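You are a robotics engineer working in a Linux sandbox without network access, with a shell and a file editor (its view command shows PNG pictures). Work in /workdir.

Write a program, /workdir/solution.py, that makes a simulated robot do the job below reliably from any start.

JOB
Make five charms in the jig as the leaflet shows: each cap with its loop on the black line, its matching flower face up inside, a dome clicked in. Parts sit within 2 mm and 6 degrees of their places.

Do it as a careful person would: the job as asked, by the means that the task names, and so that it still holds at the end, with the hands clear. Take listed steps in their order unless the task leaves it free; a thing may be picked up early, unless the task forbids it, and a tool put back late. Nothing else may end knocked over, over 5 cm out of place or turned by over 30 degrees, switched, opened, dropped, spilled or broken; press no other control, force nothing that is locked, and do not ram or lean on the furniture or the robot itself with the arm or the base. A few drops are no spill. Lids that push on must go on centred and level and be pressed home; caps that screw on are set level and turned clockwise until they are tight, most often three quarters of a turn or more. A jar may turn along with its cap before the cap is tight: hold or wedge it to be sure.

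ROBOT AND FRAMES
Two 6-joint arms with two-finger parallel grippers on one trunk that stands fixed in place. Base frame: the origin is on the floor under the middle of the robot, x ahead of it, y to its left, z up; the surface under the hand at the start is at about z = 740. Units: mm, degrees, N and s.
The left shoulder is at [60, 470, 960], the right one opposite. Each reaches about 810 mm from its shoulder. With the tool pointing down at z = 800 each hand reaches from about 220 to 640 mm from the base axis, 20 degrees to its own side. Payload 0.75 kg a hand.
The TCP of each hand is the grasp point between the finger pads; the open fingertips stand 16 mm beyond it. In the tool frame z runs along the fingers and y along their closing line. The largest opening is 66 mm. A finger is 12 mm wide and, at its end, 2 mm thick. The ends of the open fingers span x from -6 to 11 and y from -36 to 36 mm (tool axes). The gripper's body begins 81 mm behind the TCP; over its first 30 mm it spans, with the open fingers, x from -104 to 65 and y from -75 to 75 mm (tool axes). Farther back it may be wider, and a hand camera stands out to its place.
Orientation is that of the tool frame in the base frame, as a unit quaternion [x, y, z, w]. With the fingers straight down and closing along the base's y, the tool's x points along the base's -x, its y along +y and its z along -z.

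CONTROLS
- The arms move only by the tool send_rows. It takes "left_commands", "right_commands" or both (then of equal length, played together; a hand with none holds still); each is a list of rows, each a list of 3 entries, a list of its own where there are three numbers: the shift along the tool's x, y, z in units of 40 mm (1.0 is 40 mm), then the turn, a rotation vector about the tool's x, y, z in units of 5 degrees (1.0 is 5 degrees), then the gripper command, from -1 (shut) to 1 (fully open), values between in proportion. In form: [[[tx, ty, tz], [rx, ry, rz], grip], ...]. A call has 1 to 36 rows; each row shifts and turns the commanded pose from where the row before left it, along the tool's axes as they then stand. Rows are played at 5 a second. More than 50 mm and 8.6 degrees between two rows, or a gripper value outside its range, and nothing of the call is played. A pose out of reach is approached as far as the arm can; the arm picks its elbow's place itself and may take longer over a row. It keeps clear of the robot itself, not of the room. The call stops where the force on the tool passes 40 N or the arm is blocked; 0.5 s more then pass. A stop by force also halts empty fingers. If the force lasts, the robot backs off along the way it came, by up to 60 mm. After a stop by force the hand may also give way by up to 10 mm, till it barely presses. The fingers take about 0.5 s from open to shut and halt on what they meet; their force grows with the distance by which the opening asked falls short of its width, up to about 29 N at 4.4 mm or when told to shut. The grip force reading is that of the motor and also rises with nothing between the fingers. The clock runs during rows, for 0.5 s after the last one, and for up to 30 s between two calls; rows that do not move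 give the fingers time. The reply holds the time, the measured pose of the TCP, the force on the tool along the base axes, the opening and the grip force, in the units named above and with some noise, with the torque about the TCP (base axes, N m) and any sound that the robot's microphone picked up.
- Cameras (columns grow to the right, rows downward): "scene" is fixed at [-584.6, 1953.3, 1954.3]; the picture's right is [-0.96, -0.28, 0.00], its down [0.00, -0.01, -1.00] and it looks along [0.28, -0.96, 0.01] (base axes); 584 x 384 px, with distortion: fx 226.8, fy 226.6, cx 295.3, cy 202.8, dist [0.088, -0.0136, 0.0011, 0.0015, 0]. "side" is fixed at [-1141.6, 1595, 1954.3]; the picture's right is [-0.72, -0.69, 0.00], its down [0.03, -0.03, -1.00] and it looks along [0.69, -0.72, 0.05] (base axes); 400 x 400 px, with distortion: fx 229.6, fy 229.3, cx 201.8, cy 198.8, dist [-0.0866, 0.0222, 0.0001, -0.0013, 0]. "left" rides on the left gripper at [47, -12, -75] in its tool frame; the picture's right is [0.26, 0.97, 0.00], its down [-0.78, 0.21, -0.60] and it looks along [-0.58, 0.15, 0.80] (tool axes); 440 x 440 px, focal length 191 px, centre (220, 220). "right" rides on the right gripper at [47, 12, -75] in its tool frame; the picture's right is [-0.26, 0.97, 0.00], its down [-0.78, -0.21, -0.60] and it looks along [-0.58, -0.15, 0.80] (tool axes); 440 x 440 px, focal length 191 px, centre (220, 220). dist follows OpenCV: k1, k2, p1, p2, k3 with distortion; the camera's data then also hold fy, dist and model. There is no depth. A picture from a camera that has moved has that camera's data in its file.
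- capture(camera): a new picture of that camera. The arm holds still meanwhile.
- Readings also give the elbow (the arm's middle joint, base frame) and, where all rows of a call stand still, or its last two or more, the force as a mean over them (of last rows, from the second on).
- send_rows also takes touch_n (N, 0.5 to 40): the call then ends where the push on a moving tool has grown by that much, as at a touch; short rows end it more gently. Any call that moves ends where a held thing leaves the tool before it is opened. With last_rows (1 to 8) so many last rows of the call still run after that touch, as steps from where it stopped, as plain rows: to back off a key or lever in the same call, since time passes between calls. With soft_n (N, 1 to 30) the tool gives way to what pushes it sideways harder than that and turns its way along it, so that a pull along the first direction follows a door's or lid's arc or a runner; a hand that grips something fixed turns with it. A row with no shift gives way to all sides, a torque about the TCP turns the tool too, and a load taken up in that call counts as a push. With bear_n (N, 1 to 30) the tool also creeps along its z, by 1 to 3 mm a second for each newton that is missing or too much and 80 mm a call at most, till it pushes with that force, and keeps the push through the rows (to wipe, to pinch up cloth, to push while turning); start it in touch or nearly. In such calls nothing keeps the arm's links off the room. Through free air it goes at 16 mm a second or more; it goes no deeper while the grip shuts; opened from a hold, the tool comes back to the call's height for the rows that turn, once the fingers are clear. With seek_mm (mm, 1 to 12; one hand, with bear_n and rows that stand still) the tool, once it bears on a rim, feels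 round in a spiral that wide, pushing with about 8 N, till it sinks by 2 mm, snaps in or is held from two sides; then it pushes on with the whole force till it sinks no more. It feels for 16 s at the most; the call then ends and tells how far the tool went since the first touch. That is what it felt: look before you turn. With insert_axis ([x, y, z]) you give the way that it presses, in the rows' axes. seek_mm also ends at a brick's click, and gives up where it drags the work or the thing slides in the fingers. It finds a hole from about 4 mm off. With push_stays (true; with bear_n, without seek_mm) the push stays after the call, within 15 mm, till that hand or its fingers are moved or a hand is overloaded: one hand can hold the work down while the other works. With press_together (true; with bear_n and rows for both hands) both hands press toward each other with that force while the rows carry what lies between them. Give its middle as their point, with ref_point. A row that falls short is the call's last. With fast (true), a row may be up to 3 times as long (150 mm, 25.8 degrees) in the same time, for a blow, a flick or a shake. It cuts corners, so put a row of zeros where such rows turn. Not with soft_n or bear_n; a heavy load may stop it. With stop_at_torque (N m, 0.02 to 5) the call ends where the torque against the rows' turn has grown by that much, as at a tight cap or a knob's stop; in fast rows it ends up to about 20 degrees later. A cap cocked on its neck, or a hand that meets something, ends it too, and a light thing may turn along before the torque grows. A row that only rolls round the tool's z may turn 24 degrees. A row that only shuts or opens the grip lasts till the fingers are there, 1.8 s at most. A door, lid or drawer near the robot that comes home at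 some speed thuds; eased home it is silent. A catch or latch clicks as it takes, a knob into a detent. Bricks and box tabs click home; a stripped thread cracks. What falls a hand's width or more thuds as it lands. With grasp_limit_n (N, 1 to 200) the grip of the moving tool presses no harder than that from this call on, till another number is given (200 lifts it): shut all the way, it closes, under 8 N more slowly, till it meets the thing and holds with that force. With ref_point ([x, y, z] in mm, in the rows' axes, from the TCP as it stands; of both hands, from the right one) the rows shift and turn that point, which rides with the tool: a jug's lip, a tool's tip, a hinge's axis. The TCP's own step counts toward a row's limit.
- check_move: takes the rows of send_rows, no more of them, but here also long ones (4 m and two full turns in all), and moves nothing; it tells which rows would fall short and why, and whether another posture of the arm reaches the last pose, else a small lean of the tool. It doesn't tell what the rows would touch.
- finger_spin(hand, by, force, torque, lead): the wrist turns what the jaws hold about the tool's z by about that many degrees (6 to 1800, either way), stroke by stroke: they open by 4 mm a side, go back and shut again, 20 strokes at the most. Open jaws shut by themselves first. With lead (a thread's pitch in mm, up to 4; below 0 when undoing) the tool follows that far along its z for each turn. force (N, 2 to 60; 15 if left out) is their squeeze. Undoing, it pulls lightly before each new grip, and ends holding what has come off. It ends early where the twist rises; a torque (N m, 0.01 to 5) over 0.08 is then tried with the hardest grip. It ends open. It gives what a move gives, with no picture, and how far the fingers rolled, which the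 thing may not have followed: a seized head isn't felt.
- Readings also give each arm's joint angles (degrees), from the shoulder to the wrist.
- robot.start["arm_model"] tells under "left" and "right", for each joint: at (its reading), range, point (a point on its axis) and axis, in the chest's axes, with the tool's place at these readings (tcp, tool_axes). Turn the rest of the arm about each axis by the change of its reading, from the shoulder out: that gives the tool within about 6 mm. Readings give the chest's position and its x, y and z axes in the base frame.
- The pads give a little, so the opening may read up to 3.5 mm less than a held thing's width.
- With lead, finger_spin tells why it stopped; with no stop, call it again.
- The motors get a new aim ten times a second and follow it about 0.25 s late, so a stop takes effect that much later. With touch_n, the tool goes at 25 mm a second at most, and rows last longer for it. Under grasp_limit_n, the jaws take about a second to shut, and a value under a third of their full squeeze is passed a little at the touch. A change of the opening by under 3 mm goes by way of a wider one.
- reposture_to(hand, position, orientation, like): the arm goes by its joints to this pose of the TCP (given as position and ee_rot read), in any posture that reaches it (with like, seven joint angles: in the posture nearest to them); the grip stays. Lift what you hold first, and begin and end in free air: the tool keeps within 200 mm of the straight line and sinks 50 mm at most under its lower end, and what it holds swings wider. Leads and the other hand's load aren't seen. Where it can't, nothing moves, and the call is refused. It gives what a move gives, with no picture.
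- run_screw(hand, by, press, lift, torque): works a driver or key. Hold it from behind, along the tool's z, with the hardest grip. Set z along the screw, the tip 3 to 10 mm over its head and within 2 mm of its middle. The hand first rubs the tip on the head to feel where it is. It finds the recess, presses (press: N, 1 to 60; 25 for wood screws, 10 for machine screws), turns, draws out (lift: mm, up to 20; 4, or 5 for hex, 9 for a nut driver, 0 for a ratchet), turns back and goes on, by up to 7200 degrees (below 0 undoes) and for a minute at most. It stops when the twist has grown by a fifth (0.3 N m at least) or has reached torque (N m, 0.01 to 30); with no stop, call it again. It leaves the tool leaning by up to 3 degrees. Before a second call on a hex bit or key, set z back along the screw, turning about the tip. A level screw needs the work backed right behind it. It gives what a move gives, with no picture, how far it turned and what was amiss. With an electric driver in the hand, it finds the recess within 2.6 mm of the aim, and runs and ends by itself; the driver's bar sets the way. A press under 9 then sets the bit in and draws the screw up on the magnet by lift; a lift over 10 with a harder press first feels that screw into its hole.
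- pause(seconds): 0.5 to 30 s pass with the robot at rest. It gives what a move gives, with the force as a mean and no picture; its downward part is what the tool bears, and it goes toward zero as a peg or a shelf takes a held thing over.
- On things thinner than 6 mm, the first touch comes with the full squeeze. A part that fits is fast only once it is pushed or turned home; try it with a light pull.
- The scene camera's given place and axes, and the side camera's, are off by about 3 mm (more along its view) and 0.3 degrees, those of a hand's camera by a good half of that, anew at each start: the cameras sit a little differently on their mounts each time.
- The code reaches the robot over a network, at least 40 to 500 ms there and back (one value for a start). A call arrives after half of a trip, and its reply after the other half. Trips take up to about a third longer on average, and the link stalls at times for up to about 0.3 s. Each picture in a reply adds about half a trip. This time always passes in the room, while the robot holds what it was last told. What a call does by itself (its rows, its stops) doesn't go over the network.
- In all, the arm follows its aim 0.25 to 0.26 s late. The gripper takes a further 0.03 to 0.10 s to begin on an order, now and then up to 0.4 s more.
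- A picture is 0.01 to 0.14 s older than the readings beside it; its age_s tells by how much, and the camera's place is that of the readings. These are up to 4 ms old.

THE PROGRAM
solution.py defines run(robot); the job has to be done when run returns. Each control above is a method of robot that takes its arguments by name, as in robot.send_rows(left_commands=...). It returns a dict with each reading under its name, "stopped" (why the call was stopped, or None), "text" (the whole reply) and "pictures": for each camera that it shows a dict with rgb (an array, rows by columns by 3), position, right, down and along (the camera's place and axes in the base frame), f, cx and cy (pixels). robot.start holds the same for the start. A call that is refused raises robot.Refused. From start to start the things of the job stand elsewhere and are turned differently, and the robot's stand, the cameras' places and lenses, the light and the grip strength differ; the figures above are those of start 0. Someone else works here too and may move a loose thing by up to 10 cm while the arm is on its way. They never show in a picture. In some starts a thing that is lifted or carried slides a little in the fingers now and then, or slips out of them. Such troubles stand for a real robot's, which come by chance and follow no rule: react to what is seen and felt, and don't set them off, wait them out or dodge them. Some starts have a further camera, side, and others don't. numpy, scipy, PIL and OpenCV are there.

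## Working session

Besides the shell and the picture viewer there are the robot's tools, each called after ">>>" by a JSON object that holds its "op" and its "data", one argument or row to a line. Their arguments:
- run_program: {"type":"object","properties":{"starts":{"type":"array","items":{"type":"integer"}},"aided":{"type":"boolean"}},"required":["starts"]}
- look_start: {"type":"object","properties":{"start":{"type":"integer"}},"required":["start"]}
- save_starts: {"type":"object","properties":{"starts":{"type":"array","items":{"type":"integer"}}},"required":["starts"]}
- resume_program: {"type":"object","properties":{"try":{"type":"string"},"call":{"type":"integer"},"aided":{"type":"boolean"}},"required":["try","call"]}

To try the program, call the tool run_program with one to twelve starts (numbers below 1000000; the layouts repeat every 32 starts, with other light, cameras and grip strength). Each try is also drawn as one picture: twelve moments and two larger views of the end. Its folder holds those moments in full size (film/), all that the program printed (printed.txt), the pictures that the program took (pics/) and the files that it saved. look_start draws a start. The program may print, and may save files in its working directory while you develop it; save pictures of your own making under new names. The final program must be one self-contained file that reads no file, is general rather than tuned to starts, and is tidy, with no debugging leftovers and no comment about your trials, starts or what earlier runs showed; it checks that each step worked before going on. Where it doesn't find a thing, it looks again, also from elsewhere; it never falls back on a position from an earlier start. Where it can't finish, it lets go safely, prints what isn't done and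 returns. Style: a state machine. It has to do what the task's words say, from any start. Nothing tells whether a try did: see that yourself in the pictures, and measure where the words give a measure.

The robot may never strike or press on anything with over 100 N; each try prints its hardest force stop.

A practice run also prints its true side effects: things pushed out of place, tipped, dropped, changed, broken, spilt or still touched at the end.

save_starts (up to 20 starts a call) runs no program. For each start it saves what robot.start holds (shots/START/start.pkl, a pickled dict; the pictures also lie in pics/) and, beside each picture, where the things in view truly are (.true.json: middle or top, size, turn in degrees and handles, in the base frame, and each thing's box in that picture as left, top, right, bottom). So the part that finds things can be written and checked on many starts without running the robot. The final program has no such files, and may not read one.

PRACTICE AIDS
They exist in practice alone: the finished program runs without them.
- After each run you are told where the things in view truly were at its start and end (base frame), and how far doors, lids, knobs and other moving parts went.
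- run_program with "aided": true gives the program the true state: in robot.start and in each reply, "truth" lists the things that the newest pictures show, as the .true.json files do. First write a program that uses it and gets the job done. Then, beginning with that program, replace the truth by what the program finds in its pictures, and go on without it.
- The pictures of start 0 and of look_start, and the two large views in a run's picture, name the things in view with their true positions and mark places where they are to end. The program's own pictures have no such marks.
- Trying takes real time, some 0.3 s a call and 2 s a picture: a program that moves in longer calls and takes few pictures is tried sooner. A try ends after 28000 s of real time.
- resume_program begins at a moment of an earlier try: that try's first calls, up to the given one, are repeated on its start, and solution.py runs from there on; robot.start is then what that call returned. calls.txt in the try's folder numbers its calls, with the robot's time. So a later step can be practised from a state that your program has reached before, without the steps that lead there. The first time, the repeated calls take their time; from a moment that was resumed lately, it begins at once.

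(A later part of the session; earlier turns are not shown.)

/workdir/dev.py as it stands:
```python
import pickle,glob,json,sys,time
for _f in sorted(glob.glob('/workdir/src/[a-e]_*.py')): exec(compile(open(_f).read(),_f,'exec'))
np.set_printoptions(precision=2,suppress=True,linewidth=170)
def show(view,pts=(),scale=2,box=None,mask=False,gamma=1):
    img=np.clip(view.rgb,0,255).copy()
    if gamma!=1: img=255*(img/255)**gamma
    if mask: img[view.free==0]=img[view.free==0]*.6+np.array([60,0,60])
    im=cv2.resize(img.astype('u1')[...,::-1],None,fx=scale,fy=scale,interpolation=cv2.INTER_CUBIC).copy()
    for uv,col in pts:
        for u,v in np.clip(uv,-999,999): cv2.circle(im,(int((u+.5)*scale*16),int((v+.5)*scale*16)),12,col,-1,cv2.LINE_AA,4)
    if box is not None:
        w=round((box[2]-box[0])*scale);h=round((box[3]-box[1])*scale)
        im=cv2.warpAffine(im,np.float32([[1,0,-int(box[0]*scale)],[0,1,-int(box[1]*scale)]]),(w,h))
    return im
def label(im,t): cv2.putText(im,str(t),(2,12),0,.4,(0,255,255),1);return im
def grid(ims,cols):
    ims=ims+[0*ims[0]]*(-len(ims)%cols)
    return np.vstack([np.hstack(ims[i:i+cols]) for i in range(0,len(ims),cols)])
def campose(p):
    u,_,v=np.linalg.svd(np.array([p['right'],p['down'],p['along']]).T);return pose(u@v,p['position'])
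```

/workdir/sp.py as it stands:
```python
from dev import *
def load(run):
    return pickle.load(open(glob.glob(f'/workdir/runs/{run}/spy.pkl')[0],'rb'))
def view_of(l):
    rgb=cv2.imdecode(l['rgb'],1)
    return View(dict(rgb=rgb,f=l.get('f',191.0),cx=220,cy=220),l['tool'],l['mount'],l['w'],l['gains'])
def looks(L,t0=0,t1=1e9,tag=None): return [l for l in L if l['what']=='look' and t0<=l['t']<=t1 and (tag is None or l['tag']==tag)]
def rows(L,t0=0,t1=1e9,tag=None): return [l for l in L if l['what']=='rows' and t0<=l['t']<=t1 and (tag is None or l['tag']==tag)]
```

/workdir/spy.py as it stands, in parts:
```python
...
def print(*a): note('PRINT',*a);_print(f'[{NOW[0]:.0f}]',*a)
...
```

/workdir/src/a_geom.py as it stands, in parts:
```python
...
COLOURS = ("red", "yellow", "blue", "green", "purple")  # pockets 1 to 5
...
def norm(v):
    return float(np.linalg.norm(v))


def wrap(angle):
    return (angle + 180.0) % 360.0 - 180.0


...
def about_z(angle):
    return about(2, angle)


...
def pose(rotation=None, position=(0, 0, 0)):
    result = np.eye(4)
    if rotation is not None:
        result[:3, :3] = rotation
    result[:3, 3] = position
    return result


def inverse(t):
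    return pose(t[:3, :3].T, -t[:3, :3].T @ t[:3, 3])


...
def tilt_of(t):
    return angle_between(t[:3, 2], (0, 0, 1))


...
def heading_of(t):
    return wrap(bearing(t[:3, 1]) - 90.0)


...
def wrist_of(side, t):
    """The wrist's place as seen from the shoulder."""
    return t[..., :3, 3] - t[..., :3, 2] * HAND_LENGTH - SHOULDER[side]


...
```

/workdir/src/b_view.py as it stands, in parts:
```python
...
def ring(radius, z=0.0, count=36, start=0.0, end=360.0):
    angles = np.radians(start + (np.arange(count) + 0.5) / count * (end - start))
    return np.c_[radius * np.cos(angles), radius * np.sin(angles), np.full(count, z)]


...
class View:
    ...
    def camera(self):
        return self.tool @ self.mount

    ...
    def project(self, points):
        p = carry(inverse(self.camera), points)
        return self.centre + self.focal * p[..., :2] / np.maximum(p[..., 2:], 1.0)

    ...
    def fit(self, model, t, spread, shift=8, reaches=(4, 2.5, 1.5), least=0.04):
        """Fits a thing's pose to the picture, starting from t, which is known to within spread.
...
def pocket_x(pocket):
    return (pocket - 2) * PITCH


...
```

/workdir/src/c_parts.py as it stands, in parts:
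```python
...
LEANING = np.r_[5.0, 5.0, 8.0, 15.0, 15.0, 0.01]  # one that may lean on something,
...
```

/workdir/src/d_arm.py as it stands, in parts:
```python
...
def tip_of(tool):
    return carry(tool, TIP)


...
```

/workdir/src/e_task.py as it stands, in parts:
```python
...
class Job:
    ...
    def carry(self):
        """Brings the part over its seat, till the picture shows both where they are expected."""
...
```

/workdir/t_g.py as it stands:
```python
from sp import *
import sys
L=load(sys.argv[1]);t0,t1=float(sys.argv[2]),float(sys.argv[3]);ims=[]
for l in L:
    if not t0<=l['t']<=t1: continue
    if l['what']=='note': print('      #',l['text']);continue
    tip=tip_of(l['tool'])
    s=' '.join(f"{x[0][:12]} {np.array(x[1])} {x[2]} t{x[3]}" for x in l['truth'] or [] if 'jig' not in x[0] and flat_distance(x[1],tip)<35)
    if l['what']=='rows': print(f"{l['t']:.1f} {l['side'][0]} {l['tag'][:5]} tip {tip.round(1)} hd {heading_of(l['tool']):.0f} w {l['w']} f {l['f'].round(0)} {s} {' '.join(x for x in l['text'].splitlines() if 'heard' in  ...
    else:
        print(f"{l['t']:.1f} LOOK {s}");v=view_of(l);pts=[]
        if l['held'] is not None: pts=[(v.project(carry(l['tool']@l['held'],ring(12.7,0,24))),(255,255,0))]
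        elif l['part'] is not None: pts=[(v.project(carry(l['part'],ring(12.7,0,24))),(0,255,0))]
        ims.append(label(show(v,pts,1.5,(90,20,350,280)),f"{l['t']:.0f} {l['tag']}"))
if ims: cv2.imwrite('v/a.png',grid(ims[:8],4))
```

```bash
cd /workdir && python3 t_g.py 023_start160 150 240 | cut -c1-190
```

```text
151.6 r drop tip [579.7 -68.  774.9] hd 60 w 0.0 f [2. 1. 0.] red flower d [572. -75. 756.] 88.0 t28 
      # PRINT Red flower: DROP [580. -68. 775.].
      # > recover red flower
153.5 r recov tip [580.9 -67.5 817.4] hd 60 w 0.0 f [ 8.  6. -2.] red flower d [572. -75. 756.] 88.0 t28 
154.3 r recov tip [577.4 -69.1 817. ] hd 61 w 0.0 f [-0. -0. -5.] red flower d [572. -75. 756.] 88.0 t28 
      # > search red flower
156.3 r searc tip [551.1 -91.2 811.7] hd 38 w 66.0 f [-6. -4. -2.] red flower d [572. -75. 756.] 88.0 t28 
156.3 LOOK red flower d [572. -75. 756.] 88.0 t28
      # > examine red flower
158.5 r exami tip [555.4 -88.5 794.4] hd 38 w 66.0 f [-5. -4. -1.] red flower d [572. -75. 756.] 88.0 t28 
158.5 LOOK red flower d [572. -75. 756.] 88.0 t28
163.3 r exami tip [ 527.4 -127.2  792. ] hd 113 w 66.0 f [-7. -4. -2.]  
163.3 LOOK 
168.1 r exami tip [590.  -65.1 792.7] hd 37 w 66.0 f [-4. -3.  1.] red flower d [572. -75. 756.] 88.0 t28 
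168.1 LOOK red flower d [572. -75. 756.] 88.0 t28
172.9 r exami tip [ 512.2 -105.7  793.6] hd -38 w 66.0 f [-5. -6. -1.]  
172.9 LOOK 
      # > approach red flower
179.8 r appro tip [576.3 -69.2 789.5] hd 85 w 66.0 f [-6. -4. -1.] red flower d [572. -75. 756.] 88.0 t28 
179.8 LOOK red flower d [572. -75. 756.] 88.0 t28
181.9 r appro tip [578.4 -69.  768.6] hd 85 w 66.0 f [-5. -5.  1.] red flower d [572. -75. 756.] 88.0 t28 
181.9 LOOK red flower d [572. -75. 756.] 88.0 t28
      #    right at [577. -73. 750.] foot -2.2869827510901013 tilt 27 lean 22 reach 547 q [ 36.  56.  62.  10.  31. -60.]
      # > grasp red flower
184.2 r grasp tip [579.  -67.5 754.2] hd 85 w 38.9 f [-7. -4.  2.] red flower d [572. -75. 756.] 88.0 t28 
185.9 r grasp tip [580.  -67.1 754.2] hd 84 w 42.0 f [ 5.  5. -1.] red flower d [572. -75. 756.] 88.0 t28 
187.5 r grasp tip [578.8 -67.3 753.3] hd 84 w 38.2 f [4. 3. 0.] red flower d [572. -75. 756.] 88.0 t28 
188.7 r grasp tip [578.9 -67.1 753.4] hd 84 w 38.2 f [8. 6. 1.] red flower d [572. -75. 756.] 88.0 t28 
189.9 r grasp tip [578.8 -67.  753.4] hd 85 w 38.2 f [6. 3. 2.] red flower d [572. -75. 756.] 88.0 t28 
191.3 r grasp tip [578.4 -67.2 753.9] hd 85 w 38.2 f [4. 2. 2.] red flower d [572. -75. 756.] 88.0 t28 
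192.4 r grasp tip [578.  -67.3 753.8] hd 85 w 37.9 f [-0.  0.  2.] red flower d [572. -75. 756.] 88.0 t28 
193.8 r grasp tip [578.3 -67.2 753.8] hd 85 w 38.2 f [-6. -3.  3.] red flower d [572. -75. 756.] 88.0 t28 
195.0 r grasp tip [578.5 -67.1 753.8] hd 85 w 38.2 f [-3. -2.  4.] red flower d [572. -75. 756.] 88.0 t28 
      #    settle False 8 [1.66 1.56 4.26] [1.07 1.98 3.86]
      # PRINT Red flower: the fingers don't get round it.
      # > recover red flower
197.4 r recov tip [578.7 -69.8 813.7] hd 85 w 44.2 f [-5. -4. -1.] red flower d [572. -75. 756.] 88.0 t28 
198.2 r recov tip [576.3 -70.7 815.9] hd 86 w 44.2 f [ 8.  6. -4.] red flower d [572. -75. 756.] 88.0 t28 
      # > search red flower
201.2 r searc tip [550.1 -95.7 810.4] hd 37 w 66.0 f [ 0.  0. -1.] red flower d [572. -75. 756.] 88.0 t28 
201.2 LOOK red flower d [572. -75. 756.] 88.0 t28
      # > examine red flower
203.7 r exami tip [559.1 -94.7 790.8] hd 52 w 66.0 f [-2. -1.  0.] red flower d [572. -75. 756.] 88.0 t28 
203.7 LOOK red flower d [572. -75. 756.] 88.0 t28
208.6 r exami tip [ 504.1 -141.3  789.1] hd 127 w 66.0 f [ 4.  2. -2.]  
208.6 LOOK 
213.3 r exami tip [595.  -70.5 787.5] hd 52 w 66.0 f [-2. -1. -1.] red flower d [572. -75. 756.] 88.0 t28 
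213.3 LOOK red flower d [572. -75. 756.] 88.0 t28
218.2 r exami tip [528.8 -87.9 793.7] hd -23 w 66.0 f [-6. -6. -0.]  
218.2 LOOK 
      # > approach red flower
223.7 r appro tip [577.5 -69.9 789.9] hd 60 w 66.0 f [-5. -3.  0.] red flower d [572. -75. 756.] 88.0 t28 
223.7 LOOK red flower d [572. -75. 756.] 88.0 t28
225.7 r appro tip [579.7 -70.8 767.4] hd 60 w 66.0 f [-1. -1. -0.] red flower d [572. -75. 756.] 88.0 t28 
225.7 LOOK red flower d [572. -75. 756.] 88.0 t28
      #    right at [578. -74. 749.] foot -2.2854277807978947 tilt 27 lean 27 reach 528 q [ 42.  54.  70. -34.  21.   3.]
      # > grasp red flower
228.0 r grasp tip [580.2 -67.3 755.6] hd 60 w 38.2 f [-2. -2.  1.] red flower d [572. -75. 756.] 88.0 t28 
229.1 r grasp tip [580.3 -67.6 755.4] hd 60 w 37.9 f [-2.  0.  1.] red flower d [572. -75. 756.] 88.0 t28 
230.3 r grasp tip [580.3 -67.4 755.4] hd 61 w 37.9 f [-4. -3.  5.] red flower d [572. -75. 756.] 88.0 t28 
231.5 r grasp tip [581.  -66.9 755.7] hd 61 w 38.2 f [-0.  2.  2.] red flower d [572. -75. 756.] 88.0 t28 
232.7 r grasp tip [581.  -67.1 755.7] hd 61 w 38.2 f [-0. -0.  2.] red flower d [572. -75. 756.] 88.0 t28 
233.8 r grasp tip [581.2 -66.9 755.6] hd 61 w 37.9 f [2. 2. 3.] red flower d [572. -75. 756.] 88.0 t28 
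235.1 r grasp tip [580.9 -67.4 755.7] hd 60 w 37.9 f [1. 0. 3.] red flower d [572. -75. 756.] 88.0 t28 
236.3 r grasp tip [580.9 -67.4 755.7] hd 60 w 37.9 f [0. 1. 4.] red flower d [572. -75. 756.] 88.0 t28 
237.4 r grasp tip [580.9 -67.4 755.7] hd 60 w 37.9 f [0. 1. 6.] red flower d [572. -75. 756.] 88.0 t28 
      #    settle False 8 [1.   2.91 5.54] [1.68 2.85 5.57]
      # PRINT Red flower: the fingers don't get round it.
      # > recover red flower
239.8 r recov tip [580.7 -70.9 813.2] hd 60 w 43.9 f [ 1. -1.  1.] red flower d [572. -75. 756.] 88.0 t27 
```

```bash
cd /workdir && grep -n "right at\|left at" runs/023_start160/notes.txt | head -12; cat > t_x2.py <<'E'
from sp import *
L=load(sys.argv[1]);ims=[];V=looks(L,float(sys.argv[2]),float(sys.argv[3]))
P=V[-1]['part']
for l in V[:8]:
    v=view_of(l);p=P if l['part'] is None else l['part'];uv=v.project(carry(p,ring(12.53,1.7,24)));c=uv.mean(0)
    f=v.fit(flower_model,p,LEANING,8,(4,3,2,1.5,1.5));print(l['t'],l['tag'],p[:3,3],round(tilt_of(p)),'fit',f.pose[:3,3],round(tilt_of(f.pose)),round(f.support,2),'eye',v.camera[:3,3].round())
    ims.append(label(show(v,[(uv,(0,255,0)),(v.project(carry(f.pose,ring(12.53,1.7,24))),(0,0,255))],4,(c[0]-45,c[1]-45,c[0]+45,c[1]+45)),l['t']))
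cv2.imwrite('v/a.png',grid(ims,4))
E
python3 t_x2.py 023_start160 150 183
```

```text
7: 102.5    left at [540. 182. 750.] foot -8.0 tilt 0 lean 18 reach 553 q [ 37.  55.  60. -20.  66.  95.]
22: 138.6    right at [584. -83. 752.] foot -8.0 tilt 0 lean 38 reach 540 q [ 31.  56.  65.  37.  30. -56.]
31: 181.9    right at [577. -73. 750.] foot -2.2869827510901013 tilt 27 lean 22 reach 547 q [ 36.  56.  62.  10.  31. -60.]
39: 225.7    right at [578. -74. 749.] foot -2.2854277807978947 tilt 27 lean 27 reach 528 q [ 42.  54.  70. -34.  21.   3.]
47: 269.5    right at [577. -73. 750.] foot -2.254216531848146 tilt 27 lean 17 reach 562 q [ 37.  59.  55.   7.  40. -63.]
55: 312.9    right at [577. -73. 750.] foot -2.2680109880178136 tilt 27 lean 28 reach 525 q [ 41.  54.  71. -36.  19.   4.]
63: 354.4    right at [577. -73. 751.] foot -2.266832153506228 tilt 27 lean 38 reach 540 q [ 48.  59.  65. -65.  37.  59.]
71: 379.3    left at [470. 167. 752.] foot -8.0 tilt 0 lean 6 reach 501 q [38. 44. 80. -7. 54. 67.]
86: 404.8    left at [540. 252. 751.] foot -8.0 tilt 0 lean 0 reach 530 q [24. 49. 69. -0. 62. 19.]
101: 430.9    left at [470. 291. 752.] foot -8.0 tilt 0 lean 0 reach 451 q [23. 36. 95. -0. 49. 23.]
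110: 471.8    left at [466. 286. 751.] foot -8.0 tilt 0 lean 0 reach 449 q [24. 36. 96. -0. 48. 24.]
125: 502.5    left at [470. 229. 752.] foot -8.0 tilt 0 lean 0 reach 476 q [30. 40. 88. -0. 53. 75.]
156.3 search [584.43 -82.72 751.59] 0 fit [577.21 -79.91 755.93] 9 0.52 eye [ 480. -131.  870.]
158.5 examine [578.49 -72.7  747.99] 27 fit [577.24 -73.46 749.28] 28 1.0 eye [ 485. -128.  853.]
163.3 examine [578.49 -72.7  747.99] 27 fit [577.01 -72.38 748.9 ] 26 1.0 eye [ 547. -206.  850.]
168.1 examine [578.49 -72.7  747.99] 27 fit [577.25 -73.6  749.19] 27 0.98 eye [ 518. -105.  849.]
172.9 examine [578.49 -72.7  747.99] 27 fit [577.62 -73.64 749.52] 29 1.0 eye [457. -48. 853.]
179.8 approach [577.28 -73.41 749.29] 27 fit [577.02 -73.81 749.7 ] 28 1.0 eye [ 535. -141.  846.]
181.9 approach [577.22 -73.5  749.28] 27 fit [577.12 -73.39 749.66] 27 1.0 eye [ 538. -140.  826.]
```

View /workdir/v/a.png

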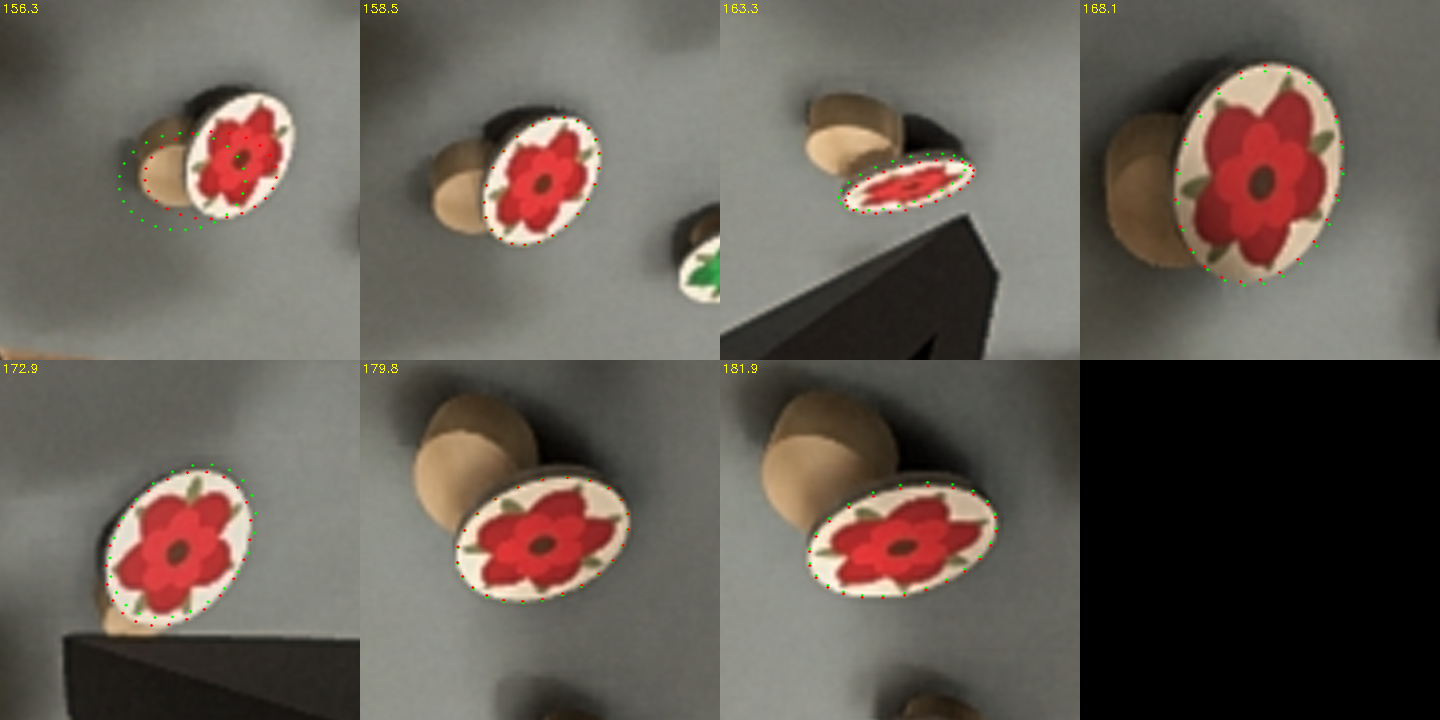

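```bash
cd /workdir && awk '$1>668 && $1<910' runs/023_start167/notes.txt | grep -E "at \[|settle" | cut -c1-150; echo; python3 t_g.py 023_start172 695 712 | cut -c1-170 | head -20; cat > t_tr.py <<'E'
from sp import *
# the true places of parts at a moment
L=load(sys.argv[1]);t=float(sys.argv[2]);seen={}
for l in L:
    if l['what']!='note' and t<=l['t']<=t+float(sys.argv[3]) and l['truth']:
        for x in l['truth']:
            if sys.argv[4] in x[0]: seen.setdefault((x[0][:12],tuple(x[1]),x[3]),l['t'])
for k,v in seen.items(): print(v,k)
E
python3 t_tr.py 023_start172 700 700 'blue flower'
```

```text
 698.6    left at [616.  90. 747.] foot -2.37420755009404 tilt 28 lean 9 reach 578 q [ 34.  64.  46.   4.  43. -77.]
 712.4    settle False 8 [ 1.04 -0.32  5.44] [ 2.01 -0.7   4.55]
 746.0    left at [616.  90. 747.] foot -2.386715454144122 tilt 29 lean 11 reach 572 q [ 34.  62.  50.   3.  39. -71.]
 759.6    settle False 8 [ 2.07 -1.09  5.32] [ 2.35 -1.26  5.25]
 799.2    left at [616.  90. 747.] foot -2.364859623678163 tilt 28 lean -4 reach 581 q [ 35.  64.  44.  -5.  46. 110.]
 813.1    settle False 8 [ 0.14 -2.28  4.52] [ 1.29 -1.53  4.5 ]
 847.1    left at [616.  90. 747.] foot -2.402517298004493 tilt 29 lean 10 reach 576 q [ 34.  63.  47.   4.  42. -77.]
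 860.7    settle False 8 [ 3.75 -2.53  4.99] [ 0.93 -0.63  4.26]
 894.5    left at [616.  89. 747.] foot -2.3064078443712845 tilt 28 lean 25 reach 546 q [ 37.  58.  62. -16.  22. -25.]
 909.2    settle False 8 [5.16 1.7  7.16] [5.24 1.31 5.38]

696.4 r drop tip [ 560.5 -121.2  792.1] hd 30 w 24.2 f [ 4.  3. -2.] blue flower  [ 556. -124.  799.] -131.0 t0 
698.0 r drop tip [ 560.  -122.3  791.4] hd 30 w 66.0 f [ 4.  3. -1.] blue flower  [ 563. -128.  750.] -106.0 t180 
702.6 r drop tip [ 559.8 -122.4  791.6] hd 30 w 0.0 f [-1.  0. -2.] blue flower  [ 563. -128.  750.] -106.0 t180 
      # PRINT Blue flower: DROP [ 560. -122.  792.].
      # > recover blue flower
704.4 r recov tip [ 558.  -123.7  813.4] hd 31 w 0.0 f [ 0.  1. -2.] blue flower  [ 563. -128.  750.] -106.0 t180 
705.3 r recov tip [ 556.  -125.5  816.8] hd 31 w 0.0 f [ 1.  1. -5.] blue flower  [ 563. -128.  750.] -106.0 t180 
      # > search blue flower
707.0 r searc tip [ 540.2 -138.   816.6] hd 35 w 66.0 f [-1. -2.  0.] blue flower  [ 563. -128.  750.] -106.0 t180 
707.0 LOOK blue flower  [ 563. -128.  750.] -106.0 t180
711.0 r searc tip [ 577.6 -100.7  811.2] hd 35 w 66.0 f [-3. -3.  0.] blue flower  [ 563. -128.  750.] -106.0 t180 
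711.0 LOOK blue flower  [ 563. -128.  750.] -106.0 t180
702.6 ('blue flower ', (563.0, -128.0, 750.0), 180)
```

```bash
cd /workdir && cat > t_dm.py <<'E'
from sp import *
# after each dome drop: where it lies truly, and what the program did
for f in sorted(glob.glob(f'runs/{sys.argv[1]}_*/spy.pkl')):
    L=pickle.load(open(f,'rb'))
    for i,l in enumerate(L):
        if l['what']=='note' and 'dome: DROP' in l['text']:
            r=[x for x in L[:i] if x['what']=='rows'][-3:];tip=tip_of(r[-1]['tool'])
            D=[x for x in r[0]['truth'] or [] if 'dome' in x[0]];d0=min(D,key=lambda x:norm(np.array(x[1])-tip))
            T=next(x['truth'] for x in L[i:] if x['what']=='look');D1=[x for x in T if 'dome' in x[0] and not any(norm(np.subtract(x[1],y[1]))<1.5 for y in D)]
            jig=next((x for x in T if 'jig' in x[0]),None)
            loc=lambda p:None if jig is None else (about_z(-jig[2])@(np.array(p)-jig[1])).round()
            nx=[x['text'].strip() for x in L[i+1:] if x['what']=='note' and ('PRINT' in x['text'] or ' at [' in x['text'] or '> press' in x['text'])][:3]
            print(f[9:17],round(l['t']),l['text'][6:12],'off',(tip-d0[1]).round(),'->',[(np.array(x[1]),x[3],loc(x[1])) for x in D1]);print('      ',' | '.join(x[:52] for x in nx))
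E
python3 t_dm.py 023 | sed 's/array//g'
```

```text
start160 862 Blue d off [ 4.  5. -4.] -> [(([ 512., -187.,  753.]), 0, ([-107.,  261.,   -6.])), (([ 535., -300.,  761.]), 0, ([-130.,  374.,    2.]))]
       right at [ 516. -183.  746.] foot 0.0 tilt 0 lean 29 | > press blue dome | PRINT Blue cap: its loop is 6 degrees off the line.
start160 994 Green  off [ 5.  2. -5.] -> [(([ 461., -262.,  758.]), 28, ([-56., 336.,  -1.]))]
       right at [ 467. -263.  746.] foot 0.0 tilt 0 lean 24 | > press green dome | right at [ 540. -297.  755.] foot -8.0 tilt 0 lean 1
start163 943 Blue d off [ 1.  1. -6.] -> [(([ 368., -168.,  771.]), 4, ([-53.,   3.,  12.])), (([ 460., -220.,  753.]), 0, ([ -34., -101.,   -6.]))]
       right at [ 462. -219.  747.] foot 0.0 tilt 0 lean 0  | > press blue dome | right at [ 538. -398.  754.] foot -8.0 tilt 0 lean 0
start163 1076 Purple off [ 6.  0. -4.] -> [(([ 470., -401.,  753.]), 180, ([-166., -225.,   -6.]))]
       PRINT Purple dome: it isn't where it was seen. | PRINT Purple dome: it lies out of reach. | PRINT Purple dome: it isn't where it was seen.
start167 342 Red do off [ -4.  -1. -11.] -> [(([ 521., -198.,  757.]), 24, ([-54., 239.,  -2.])), (([ 585., -230.,  761.]), 0, ([-115.,  276.,    2.]))]
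       right at [ 516. -201.  744.] foot 0.0 tilt 0 lean 38 | > press red dome | left at [513. 164. 749.] foot -8.0 tilt 0 lean 18 re
start167 1189 Purple off [-2.  1. -7.] -> [(([546.,  44., 779.]), 3, ([-102.,    3.,   20.])), (([364., -48., 753.]), 90, ([89., 72., -6.]))]
       left at [380.   2. 762.] foot 2.8 tilt 3 lean 13 rea | PRINT Purple dome: the fingers missed it. | left at [340.  14. 760.] foot 2.8 tilt 3 lean -3 rea
start170 697 Blue d off [ 2. -2.  0.] -> [(([478.,  58., 779.]), 4, ([-103.,    2.,   20.])), (([421., -82., 753.]), 0, ([40., 50., -6.]))]
       right at [ 534. -303.  762.] foot -8.0 tilt 0 lean 6 | > press blue dome | PRINT Blue cap: its loop is 6 degrees off the line.
start170 1395 Purple off [-0. -2.  2.] -> [(([477.,  58., 779.]), 4, ([-103.,    1.,   20.])), (([435., -99., 753.]), 180, ([43., 72., -6.])), (([443.,  18., 776.]), 4, ([-50.,   1.,  17.]))]
       PRINT Purple dome: it isn't where it was seen. | PRINT Purple dome: it isn't where it was seen. | right at [452. -10. 777.] foot 2.8 tilt 4 lean 20 re
start172 1613 Green  off [ -0.  -1. -12.] -> [(([ 510., -323.,  758.]), 24, ([-198.,  170.,    1.])), (([ 585., -230.,  761.]), 0, ([-221.,   53.,    4.]))]
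       right at [ 511. -325.  742.] foot 0.0 tilt 0 lean 0  | > press green dome | PRINT Green cap: its loop is 5 degrees off the line.
start175 846 Yellow off [-5.  0. -5.] -> [(([ 383., -131.,  772.]), 6, ([-56., -19.,  14.]))]
       right at [456. -63. 769.] foot 2.8 tilt 3 lean 8 rea | PRINT Yellow dome: the fingers missed it. | right at [457. -38. 769.] foot 2.8 tilt 3 lean 12 re
start175 1056 Blue d off [-4. -2. -7.] -> [(([ 383., -131.,  772.]), 6, ([-56., -19.,  14.])), (([ 485., -134.,  753.]), 180, ([ 30., -74.,  -5.]))]
       right at [ 481. -137.  748.] foot 0.0 tilt 0 lean 0  | > press blue dome | PRINT Blue dome: it hasn't clicked.
start178 1056 Yellow off [-5. -2. -5.] -> [(([ 513., -275.,  761.]), 0, ([114.,  73.,   5.])), (([ 585., -300.,  761.]), 0, ([153., 138.,   5.]))]
       right at [ 509. -278.  748.] foot 0.0 tilt 0 lean 0  | > press yellow dome | right at [ 580. -232.  756.] foot -8.0 tilt 0 lean 1
start178 1246 Purple off [-7. -2. -4.] -> [(([ 572., -295.,  758.]), 29, ([145., 127.,   2.]))]
       right at [ 570. -300.  748.] foot 0.0 tilt 0 lean 0  | > press purple dome | PRINT Purple dome: it hasn't clicked.
start181 860 Yellow off [ 1. -6. -3.] -> [(([ 465., -277.,  761.]), 0, ([263., -87.,   4.])), (([ 531., -227.,  761.]), 0, ([264.,  -5.,   4.]))]
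       right at [ 535. -305.  758.] foot -8.0 tilt 0 lean 1 | > press yellow dome | PRINT Yellow cap: its loop is 13 degrees off the lin
start181 1108 Purple off [ 1. -4. -3.] -> [(([ 462., -290.,  759.]), 31, ([271., -98.,   2.]))]
       right at [ 464. -293.  750.] foot 0.0 tilt 0 lean 0  | PRINT Purple dome: the fingers missed it. | right at [ 464. -281.  760.] foot -8.0 tilt 0 lean 0
start184 208 Red do off [ 1.  0. -5.] -> [(([ 534., -114.,  779.]), 3, ([-104.,    2.,   21.]))]
       > press red dome | left at [518. 115. 756.] foot -8.0 tilt 0 lean 42 re | PRINT Yellow cap: DROP [513.  72. 798.].
start184 829 Blue d off [ 2.  1. -3.] -> [(([ 525., -307.,  753.]), 180, ([-177.,  181.,   -5.])), (([ 585., -350.,  761.]), 0, ([-250.,  195.,    3.]))]
       right at [ 526. -306.  748.] foot 0.0 tilt 0 lean 0  | > press blue dome | PRINT Blue dome: it hasn't clicked.
start187 1158 Yellow off [ 5. -5. -2.] -> [(([432., -12., 770.]), 8, ([-104.,   -0.,   14.])), (([379., -74., 753.]), 72, ([-35., -44.,  -3.]))]
       right at [437. -68. 771.] foot 2.8 tilt 8 lean -2 re | PRINT Yellow dome: the fingers missed it. | > press yellow dome
```

```bash
cd /workdir && cat t_sl.py; ls runs | cut -c1-3 | uniq -c | tail -12; grep -h "left the tool\|slipped" runs/0*/notes.txt -H | grep -v "row 1 " | cut -c1-120
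```

```text
from sp import *
for d in sorted(glob.glob('runs/0[12][06789]_start*')):
    try: L=pickle.load(open(d+'/spy.pkl','rb'))
    except Exception: continue
    n=0
    for i,l in enumerate(L):
        if l['what']=='note' and l['text'].startswith('> grasp'): n+=1;what=l['text'][8:]
        if l['what']=='rows' and l['stopped'] and 'left the tool' in l['stopped']:
            col,kind=what.split();nm={'cap':col+' charm cap','flower':col,'dome':'dome'}[kind];tip=tip_of(l['tool'])
            found=None
            for m in L[i+1:]:
                if m['what']=='look' and m.get('truth'):
                    c=[x for x in m['truth'] if nm in x[0] and (kind!='flower' or 'disc' in x[0])]
                    if c: found=min(c,key=lambda x:flat_distance(x[1],tip));break
            print(d[5:],'grasp#',n,what,l['tag'],'tip',tip.round(0),'->',None if not found else (np.array(found[1]).round(0),found[3]))
      1 012
      1 013
      1 014
      3 015
     12 016
      1 017
      2 018
     12 019
     12 020
     10 021
     10 022
     10 023
runs/019_start11/notes.txt: 330.0 PRINT blue cap, carry: the right arm was stopped in row 12 (right hand): the held thin
runs/019_start21/notes.txt: 385.6 PRINT purple cap, set_down: the left arm was stopped in row 17 (left hand): the held t
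runs/019_start5/notes.txt: 961.5 PRINT green flower, carry: the right arm was stopped in row 14 (right hand): the held t
runs/020_start108/notes.txt: 176.4 PRINT Red flower: the right arm was stopped in row 16 (right hand): the held thing le
runs/020_start108/notes.txt: 644.5 PRINT Yellow dome: the right arm was stopped in row 4 (right hand): the held thing le
runs/020_start112/notes.txt: 379.5 PRINT Blue cap: the right arm was stopped in row 8 (right hand): the held thing left 
runs/020_start112/notes.txt: 556.3 PRINT Yellow flower: the left arm was stopped in row 11 (left hand): the held thing l
runs/020_start120/notes.txt: 290.9 PRINT Blue cap: the left arm was stopped in row 4 (left hand): the held thing left th
runs/020_start127/notes.txt: 498.4 PRINT Purple cap: the left arm was stopped in row 10 (left hand): the held thing left
runs/020_start96/notes.txt: 442.4 PRINT Purple flower: the left arm was stopped in row 7 (left hand): the held thing lef
runs/020_start98/notes.txt: 699.7 PRINT Purple flower: the left arm was stopped in row 18 (left hand): the held thing le
runs/022_start181/notes.txt: 101.3 PRINT Red cap: the left arm was stopped in row 7 (left hand): the held thing left the
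runs/023_start160/notes.txt: 674.4 PRINT Green flower: the left arm was stopped in row 19 (left hand): the held thing le
runs/023_start181/notes.txt:  96.3 PRINT Red cap: the left arm was stopped in row 6 (left hand): the held thing left the
runs/023_start181/notes.txt: 137.5 PRINT Red cap: the left arm was stopped in row 8 (left hand): the held thing left the
runs/023_start181/notes.txt: 415.1 PRINT Blue cap: the left arm was stopped in row 11 (left hand): the held thing left t
runs/023_start187/notes.txt:1124.6 PRINT Purple flower: the right arm was stopped in row 19 (right hand): the held thing
```

```bash
cd /workdir && sed -i "s#runs/0\[12\]\[06789\]_start\*#runs/0[12]*_start*#" t_sl.py && python3 t_sl.py | sed 's/array//' | cut -c1-150; python3 t_g.py 023_start181 88 140 | grep -v "sear\|exam\|#" | cut -c1-150 | head -50
```

```text
019_start11 grasp# 6 blue cap carry tip [443. -53. 790.] -> (([330.,  -6., 743.]), 0)
019_start21 grasp# 7 purple cap set_down tip [272. -81. 786.] -> (([270., -65., 743.]), 0)
019_start5 grasp# 13 green flower carry tip [528. -91. 789.] -> (([537., -97., 750.]), 0)
020_start108 grasp# 3 red flower carry tip [ 527. -122.  790.] -> (([ 533., -122.,  776.]), 2)
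020_start108 grasp# 16 yellow dome grasp tip [ 584. -229.  765.] -> (([ 587., -228.,  761.]), 0)
020_start112 grasp# 8 blue cap carry tip [312.  17. 798.] -> (([312.,  21., 743.]), 0)
020_start112 grasp# 12 yellow flower carry tip [432. -93. 792.] -> (([441., -76., 750.]), 0)
020_start120 grasp# 6 blue cap place tip [442. -72. 776.] -> (([438., -73., 768.]), 3)
020_start127 grasp# 11 purple cap carry tip [384. -20. 894.] -> (([366., -27., 743.]), 0)
020_start96 grasp# 12 purple flower carry tip [571.  41. 799.] -> (([568.,  39., 756.]), 27)
020_start98 grasp# 14 purple flower carry tip [460.  54. 798.] -> (([456.,  49., 750.]), 0)
022_start181 grasp# 1 red cap carry tip [482. 149. 802.] -> (([517., 156., 752.]), 0)
023_start160 grasp# 16 green flower carry tip [414.  49. 796.] -> (([422.,  49., 772.]), 3)
023_start175 grasp# 24 yellow dome grasp tip [530. -28. 781.] -> (([ 330., -138.,  768.]), 3)
023_start175 grasp# 30 purple dome grasp tip [535. -40. 779.] -> (([507., -29., 773.]), 3)
023_start181 grasp# 1 red cap carry tip [505. 163. 801.] -> (([510., 180., 754.]), 6)
023_start181 grasp# 2 red cap carry tip [421. 125. 800.] -> (([434., 139., 752.]), 0)
023_start181 grasp# 8 blue cap carry tip [472. 135. 796.] -> (([484., 155., 756.]), 23)
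023_start187 grasp# 17 purple flower carry tip [ 406. -209.  809.] -> (([ 407., -205.,  770.]), 8)
89.6 l grasp tip [538.4 175.3 758.6] hd -101 w 43.0 f [ 7. -4. -1.] red charm ca [538. 182. 760.] -55.0 t0 
90.8 l grasp tip [538.6 174.9 760.8] hd -101 w 43.0 f [ 2. -2.  0.] red charm ca [538. 182. 760.] -55.0 t0 
92.5 l grasp tip [538.4 174.9 760.9] hd -101 w 30.9 f [-3.  2. -0.] red charm ca [538. 182. 760.] -55.0 t0 
94.3 l grasp tip [535.9 176.4 782. ] hd -101 w 30.9 f [-5.  3. -1.] red charm ca [536. 183. 781.] -55.0 t1 
94.3 LOOK red charm ca [536. 183. 781.] -55.0 t1
96.3 l carry tip [505.1 162.7 800.9] hd -100 w 19.5 f [-9.  6.  1.] red charm ca [510. 180. 754.] -61.0 t6 
97.9 l recov tip [510.7 163.  830.7] hd -100 w 0.0 f [-3.  1. -2.] red charm ca [510. 180. 754.] -61.0 t6 
98.8 l recov tip [507.5 164.7 833.5] hd -100 w 0.0 f [ 1.  0. -4.] red charm ca [510. 180. 754.] -61.0 t6 
102.3 LOOK red charm ca [510. 180. 754.] -61.0 t6 yellow charm [468. 164. 760.] -110.0 t0
105.4 LOOK red charm ca [510. 180. 754.] -61.0 t6
110.2 LOOK red charm ca [510. 180. 754.] -61.0 t6
115.2 LOOK red charm ca [510. 180. 754.] -61.0 t6
120.0 LOOK red charm ca [510. 180. 754.] -61.0 t6
125.7 l appro tip [509.4 173.  795.1] hd -18 w 65.5 f [ 2. -1.  1.] red charm ca [510. 180. 754.] -61.0 t6 
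125.7 LOOK red charm ca [510. 180. 754.] -61.0 t6
127.9 l appro tip [507.7 172.6 773.3] hd -17 w 65.5 f [-1.  0.  0.] red charm ca [510. 180. 754.] -61.0 t6 
127.9 LOOK red charm ca [510. 180. 754.] -61.0 t6
130.3 l grasp tip [509.5 172.6 754.1] hd -17 w 45.1 f [ 4. -4. -1.] red charm ca [510. 180. 754.] -61.0 t6 
131.6 l grasp tip [508.5 173.  754.1] hd -17 w 43.1 f [ 1. -1. -0.] red charm ca [510. 180. 754.] -61.0 t6 
133.3 l grasp tip [508.6 173.3 754.1] hd -17 w 30.9 f [ 2. -1. -1.] red charm ca [509. 180. 754.] -61.0 t6 
135.1 l grasp tip [507.9 173.5 775.4] hd -17 w 30.9 f [ 1.  0. -0.] red charm ca [508. 181. 775.] -61.0 t5 
135.1 LOOK red charm ca [508. 181. 775.] -61.0 t5
137.5 l carry tip [420.6 124.8 800.2] hd -12 w 19.2 f [-6.  7.  2.] red charm ca [434. 139. 752.] -57.0 t0 
139.1 l recov tip [425.9 120.8 829.6] hd -12 w 0.0 f [-2.  2. -1.] red charm ca [434. 139. 752.] -57.0 t0 
140.0 l recov tip [422.  123.4 834.3] hd -12 w 0.0 f [ 0. -0. -4.] red charm ca [434. 139. 752.] -57.0 t0 
```

```bash
cd /workdir && cat > t_sk.py <<'E'
from sp import *
# the true skew of each cap over time, with the step at which it changes
for f in sorted(glob.glob(f'runs/{sys.argv[1]}_*/spy.pkl')):
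    L=pickle.load(open(f,'rb'));last={};jig=None;out=[];step=''
    for l in L:
        if l['what']=='note':
            if l['text'].startswith('>'): step=l['text'][2:]
            if 'loop is' in l['text']: out.append(f"!{l['text'][6:9]}{l['text'].split()[6]}")
            continue
        T=l['truth'] or [];jig=next((x for x in T if 'jig' in x[0]),jig)
        for x in T:
            if 'charm cap' in x[0] and jig:
                p=about_z(-jig[2])@(np.array(x[1])-jig[1]);k=COLOURS.index(x[0].split()[0])
                if abs(p[0]-pocket_x(k))<4 and abs(p[1]-5)<4 and abs(p[2]-(10+0))<9 and l['w']>35:
                    s=round(wrap(x[2]-jig[2]))
                    if k not in last or abs(s-last[k])>1.5: out.append(f"{COLOURS[k][:3]}{s:+d}@{step.split()[0][:7]}/{step.split()[-1][0]}{l['t']:.0f}");last[k]=s
    print(f[9:17],' '.join(out))
E
python3 t_sk.py 023; python3 t_g.py 023_start178 868 935 | grep -v "sear\|exam\|recov" | cut -c1-170 | head -40
```

```text
start160 red+0@place/c125 yel-1@place/c396 blu+0@place/c422 gre+0@place/c490 pur+0@place/c523 blu-8@place/d920 !Blu6 blu-1@place/c964 gre-4@place/d1052 !Gre5 gre+0@place/c1172
start163 red+1@place/c178 yel+0@place/c358 blu-1@place/c468 gre+0@place/c597 pur+0@place/c632 blu+2@grasp/d1561 blu+4@grasp/d1567
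start167 red-35@place/c179 !Red36 red+0@place/c217 yel-2@place/c447 blu-1@place/c530 gre-1@place/c602 pur+0@place/c641 pur-3@place/f1038 pur+0@grasp/d1275
start170 red+0@place/c102 yel+0@place/c263 blu-1@place/c297 gre+0@place/c338 blu+2@grasp/c409 blu-9@grasp/c411 pur-1@place/c432 !Blu6 blu+0@place/c787 yel-2@grasp/d1942 yel+11@grasp/d1946 !Yel11 yel+0@place/c1986
start172 red+1@place/c169 red+6@place/d264 !Red7 red-1@place/c305 yel+1@place/c378 blu+0@place/c483 gre+0@place/c572 pur+1@place/c613 gre-4@place/d1668 !Gre5 gre+1@place/c1716
start175 red+0@place/c143 yel+0@place/c333 blu+0@place/c406 gre+1@place/c585 pur+0@place/c617 pur-2@grasp/d953 blu+2@centre/d1133 red+2@press/d1151 blu+16@centre/d1168
start178 red+0@place/c131 yel-1@place/c400 blu+0@place/c480 gre+0@place/c604 pur+0@place/c685 pur+6@press/d1322 pur-1@centre/d1333 pur+1@press/d1349
start181 red+0@place/c186 yel+0@place/c395 blu+1@place/c467 gre-1@place/c574 pur+0@place/c640 gre-3@place/f764 pur-3@place/f832 yel-10@place/d896 !Yel13 yel+0@place/c941 gre-5@press/d1051 !Gre4 gre-1@place/c1081
start184 red-1@place/c158 yel-1@place/c299 blu+0@place/c349 gre-1@place/c424 pur+0@place/c462 red-7@grasp/f561 red-11@grasp/f563 red-14@grasp/f571 red-12@recover/f573 yel-3@place/f621 yel+1@place/d788 yel+3@press/d799 !Red10 red+3@place/c1191
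start187 red-2@place/c125 red+0@press/d224 yel+0@place/c253 blu-1@place/c325 gre+0@place/c512 pur-1@place/c590 yel-3@grasp/d1196
869.1 l appro tip [630.5  30.  778.7] hd -30 w 66.0 f [-9.  8.  3.] purple flowe [630.  35. 758.] 10.0 t0 
869.1 LOOK purple flowe [630.  35. 758.] 10.0 t0
      #    left at [626.  33. 757.] foot -8.0 tilt 0 lean 42 reach 581 q [ 39.  66.  44. -13.  29.  19.]
      # > grasp purple flower
872.1 l grasp tip [629.7  31.3 755.5] hd -30 w 38.9 f [ 2. -2. -2.] purple flowe [630.  35. 758.] 10.0 t0 
874.2 l grasp tip [629.3  31.7 756.8] hd -29 w 41.8 f [ 0.  0. -1.] purple flowe [630.  35. 758.] 10.0 t0 
875.6 l grasp tip [630.4  29.9 759.1] hd -30 w 37.2 f [ 0. -0. -1.] purple flowe [630.  35. 758.] 10.0 t0 
877.0 l grasp tip [630.   31.7 759.3] hd -29 w 37.2 f [-1.  2.  0.] purple flowe [630.  35. 758.] 10.0 t0 
      #    settle True 3 [ 0.18  0.48 -3.39] [0.5  0.86 0.47]
880.1 l grasp tip [630.5  29.5 761. ] hd -30 w 0.0 f [ 1. -1. -1.]  
881.3 l grasp tip [630.7  29.9 761.1] hd -30 w 37.1 f [ 2. -3. -2.]  
      # PRINT Purple flower: the fingers missed it.
886.6 LOOK purple flowe [594.  48. 750.] 164.0 t0
889.8 LOOK purple flowe [594.  48. 750.] 164.0 t0
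895.0 LOOK 
900.2 LOOK purple flowe [594.  48. 750.] 164.0 t0
905.5 LOOK 
      # > approach purple flower
911.4 l appro tip [592.3  43.5 791.5] hd -45 w 66.0 f [ 9. -7. -2.] purple flowe [594.  48. 750.] 164.0 t0 
911.4 LOOK purple flowe [594.  48. 750.] 164.0 t0
913.9 l appro tip [592.2  43.4 772.9] hd -45 w 66.0 f [ 3. -2.  0.] purple flowe [594.  48. 750.] 164.0 t0 
913.9 LOOK purple flowe [594.  48. 750.] 164.0 t0
      #    left at [590.  46. 750.] foot 0.0 tilt 0 lean 34 reach 565 q [ 37.  61.  53.   8.  32. -13.]
      # > grasp purple flower
916.4 l grasp tip [592.1  43.8 754.6] hd -45 w 42.2 f [ 2. -1. -2.] purple flowe [594.  48. 750.] 164.0 t0 
918.4 l grasp tip [593.   42.8 759.2] hd -45 w 38.4 f [-4.  2.  0.] purple flowe [594.  48. 750.] 164.0 t0 
920.1 l grasp tip [592.   42.8 758.3] hd -45 w 41.5 f [-3.  1. -1.] purple flowe [594.  48. 750.] 164.0 t0 
      #    settle True 2 [-0.26  0.72 -1.84] [-0.4  -0.28  1.84]
922.1 l grasp tip [594.   42.3 752.9] hd -45 w 38.1 f [-8.  6.  1.] purple flowe [594.  48. 750.] 164.0 t0 
923.5 l grasp tip [593.2  42.6 755.1] hd -45 w 38.1 f [-8.  6.  2.] purple flowe [594.  48. 750.] 164.0 t0 
924.9 l grasp tip [593.6  42.6 754.3] hd -45 w 38.1 f [-3.  1. -0.] purple flowe [594.  48. 750.] 164.0 t0 
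      #    settle False 2 [ 1.62 -0.77  1.48] [ 1.24 -0.5   2.92]
927.9 l grasp tip [593.7  40.9 754.6] hd -45 w 0.0 f [ 4. -3. -1.] purple flowe [594.  48. 750.] 164.0 t0 
929.0 l grasp tip [593.7  41.  754.4] hd -45 w 37.1 f [ 4. -3. -2.] purple flowe [594.  48. 750.] 164.0 t0 
      # PRINT Purple flower: the fingers missed it.
934.4 LOOK 
```

```bash
cd /workdir && cat > t_cr.py <<'E'
from sp import *
L=load('023_start178')
for l in rows(L,869,882)+rows(L,913,929): print(round(l['t'],1),'q',l['q'],'aim-q',l['aim']-l['q'],'tip',tip_of(l['tool']).round(1),l['w'])
l=rows(L,869,882)[-1];print(l['lag'])
# how far the tip moves while the fingers shut
R=[]
for f in sorted(glob.glob('runs/02[03]_*/spy.pkl')):
    L=pickle.load(open(f,'rb'));r=rows(L);kind=None
    for a,b in zip(r,r[1:]):
        if b['tag']=='grasp' and b['grip']==0 and a['grip']>0:
            R.append((a['grip'],norm(wrist_of(a['side'],a['tool'])),*(inverse(pose(about_z(heading_of(a['tool']))))[:3,:3]@(tip_of(b['tool'])-tip_of(a['tool']))),b['w'],tip_of(a['tool'])[2]))
R=np.array(R);F=R[R[:,0]<40]
print(len(F),np.percentile(F[:,4],[0,1,5,50,95,99,100]));print(F[np.argsort(-F[:,4])[:15]])
E
python3 t_cr.py
```

```text
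869.1 q [38.06 63.95 44.53 -9.49 30.09 20.22] aim-q [-0.04 -1.8   0.25 -0.04 -0.6   0.1 ] tip [630.5  30.  778.7] 66.0
872.1 q [ 38.07  66.34  44.25 -10.61  28.3   21.42] aim-q [-0.07 -2.16  0.05  0.43 -0.36 -0.41] tip [629.7  31.3 755.5] 38.9
874.2 q [ 38.06  66.15  44.24 -10.36  28.73  21.66] aim-q [-0.04 -1.88 -0.32  0.27 -0.31 -0.29] tip [629.3  31.7 756.8] 41.8
875.6 q [ 38.17  66.16  44.04 -10.89  28.41  21.81] aim-q [-0.07 -1.79 -0.13  0.18 -0.39 -0.2 ] tip [630.4  29.9 759.1] 37.2
877.0 q [ 38.18  66.13  43.77 -11.15  29.38  21.86] aim-q [-0.07 -1.75 -0.07  0.46 -0.98 -0.11] tip [630.   31.7 759.3] 37.2
880.1 q [ 38.18  66.1   43.74 -10.6   28.83  21.63] aim-q [-0.06 -1.71 -0.04 -0.09 -0.43  0.13] tip [630.5  29.5 761. ] 0.0
881.3 q [ 38.19  66.1   43.7  -10.87  28.92  21.66] aim-q [-0.07 -1.72 -0.    0.19 -0.52  0.1 ] tip [630.7  29.9 761.1] 37.1
913.9 q [ 35.9   58.28  53.61  11.09  34.1  -11.  ] aim-q [ 0.02 -1.37 -0.69 -0.1  -0.38  0.2 ] tip [592.2  43.4 772.9] 66.0
916.4 q [ 35.92  60.06  53.86  11.32  31.85 -11.55] aim-q [ 0.01 -1.72 -0.7   0.02 -0.1   0.35] tip [592.1  43.8 754.6] 42.2
918.4 q [ 35.92  59.71  53.77  11.44  32.   -11.25] aim-q [-0.02 -1.42 -0.57  0.11 -0.27 -0.23] tip [593.   42.8 759.2] 38.4
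920.1 q [ 35.94  59.78  53.71  11.52  32.28 -11.28] aim-q [-0.05 -1.41 -0.6  -0.01 -0.4   0.11] tip [592.   42.8 758.3] 41.5
922.1 q [ 35.92  60.73  52.95  11.34  31.86 -11.27] aim-q [ 0.01 -1.75  0.08  0.12 -0.55  0.02] tip [594.   42.3 752.9] 38.1
923.5 q [ 35.9   60.72  52.2   11.24  33.38 -11.25] aim-q [-0.01 -1.56  0.09  0.18 -1.08  0.05] tip [593.2  42.6 755.1] 38.1
924.9 q [ 35.91  60.71  52.51  11.2   32.76 -11.07] aim-q [-0.03 -1.56 -0.18  0.25 -0.64 -0.11] tip [593.6  42.6 754.3] 38.1
927.9 q [ 35.94  60.74  52.58  11.78  32.27 -11.21] aim-q [-0.06 -1.6  -0.25 -0.33 -0.14  0.04] tip [593.7  40.9 754.6] 0.0
929.0 q [ 35.93  60.75  52.59  11.78  32.27 -11.21] aim-q [-0.05 -1.6  -0.26 -0.33 -0.14  0.04] tip [593.7  41.  754.4] 37.1
{1: array([ 0.22, -0.96, -0.09,  0.3 ,  0.05,  0.24]), -1: array([-0.34, -2.59, -0.57,  0.11, -0.85, -0.34])}
274 [-2.9  -2.07 -0.91  0.19  1.59  2.72  3.79]
[[ 37.4  576.33   2.02   0.38   3.79   0.   760.69]
 [ 37.4  548.7   -0.3    1.61   3.19   0.   775.46]
 [ 37.4  522.99   1.23  -0.12   3.1   16.5  761.91]
 [ 37.4  577.95   1.95  -0.55   2.58  24.   757.38]
 [ 37.4  550.67  -0.42   0.88   2.39   0.   778.39]
 [ 37.4  547.55   0.62   0.83   2.38  18.5  764.93]
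 [ 37.4  555.41   1.94   5.94   2.1    0.   772.01]
 [ 37.4  563.99   2.29   0.56   1.95  24.   756.2 ]
 [ 37.4  571.77   0.04  -0.4    1.87  24.2  751.91]
 [ 37.4  576.27   1.54   0.22   1.86  24.   752.89]
 [ 37.4  566.55   1.72  -1.23   1.74  24.   750.53]
 [ 37.4  582.26   1.46  -1.67   1.68   0.   759.31]
 [ 37.4  540.1   -1.28  -1.54   1.63   0.   762.71]
 [ 37.4  581.9    1.04   0.34   1.62  23.7  749.38]
 [ 37.4  495.48  -0.35   1.15   1.57  24.5  749.27]]
```

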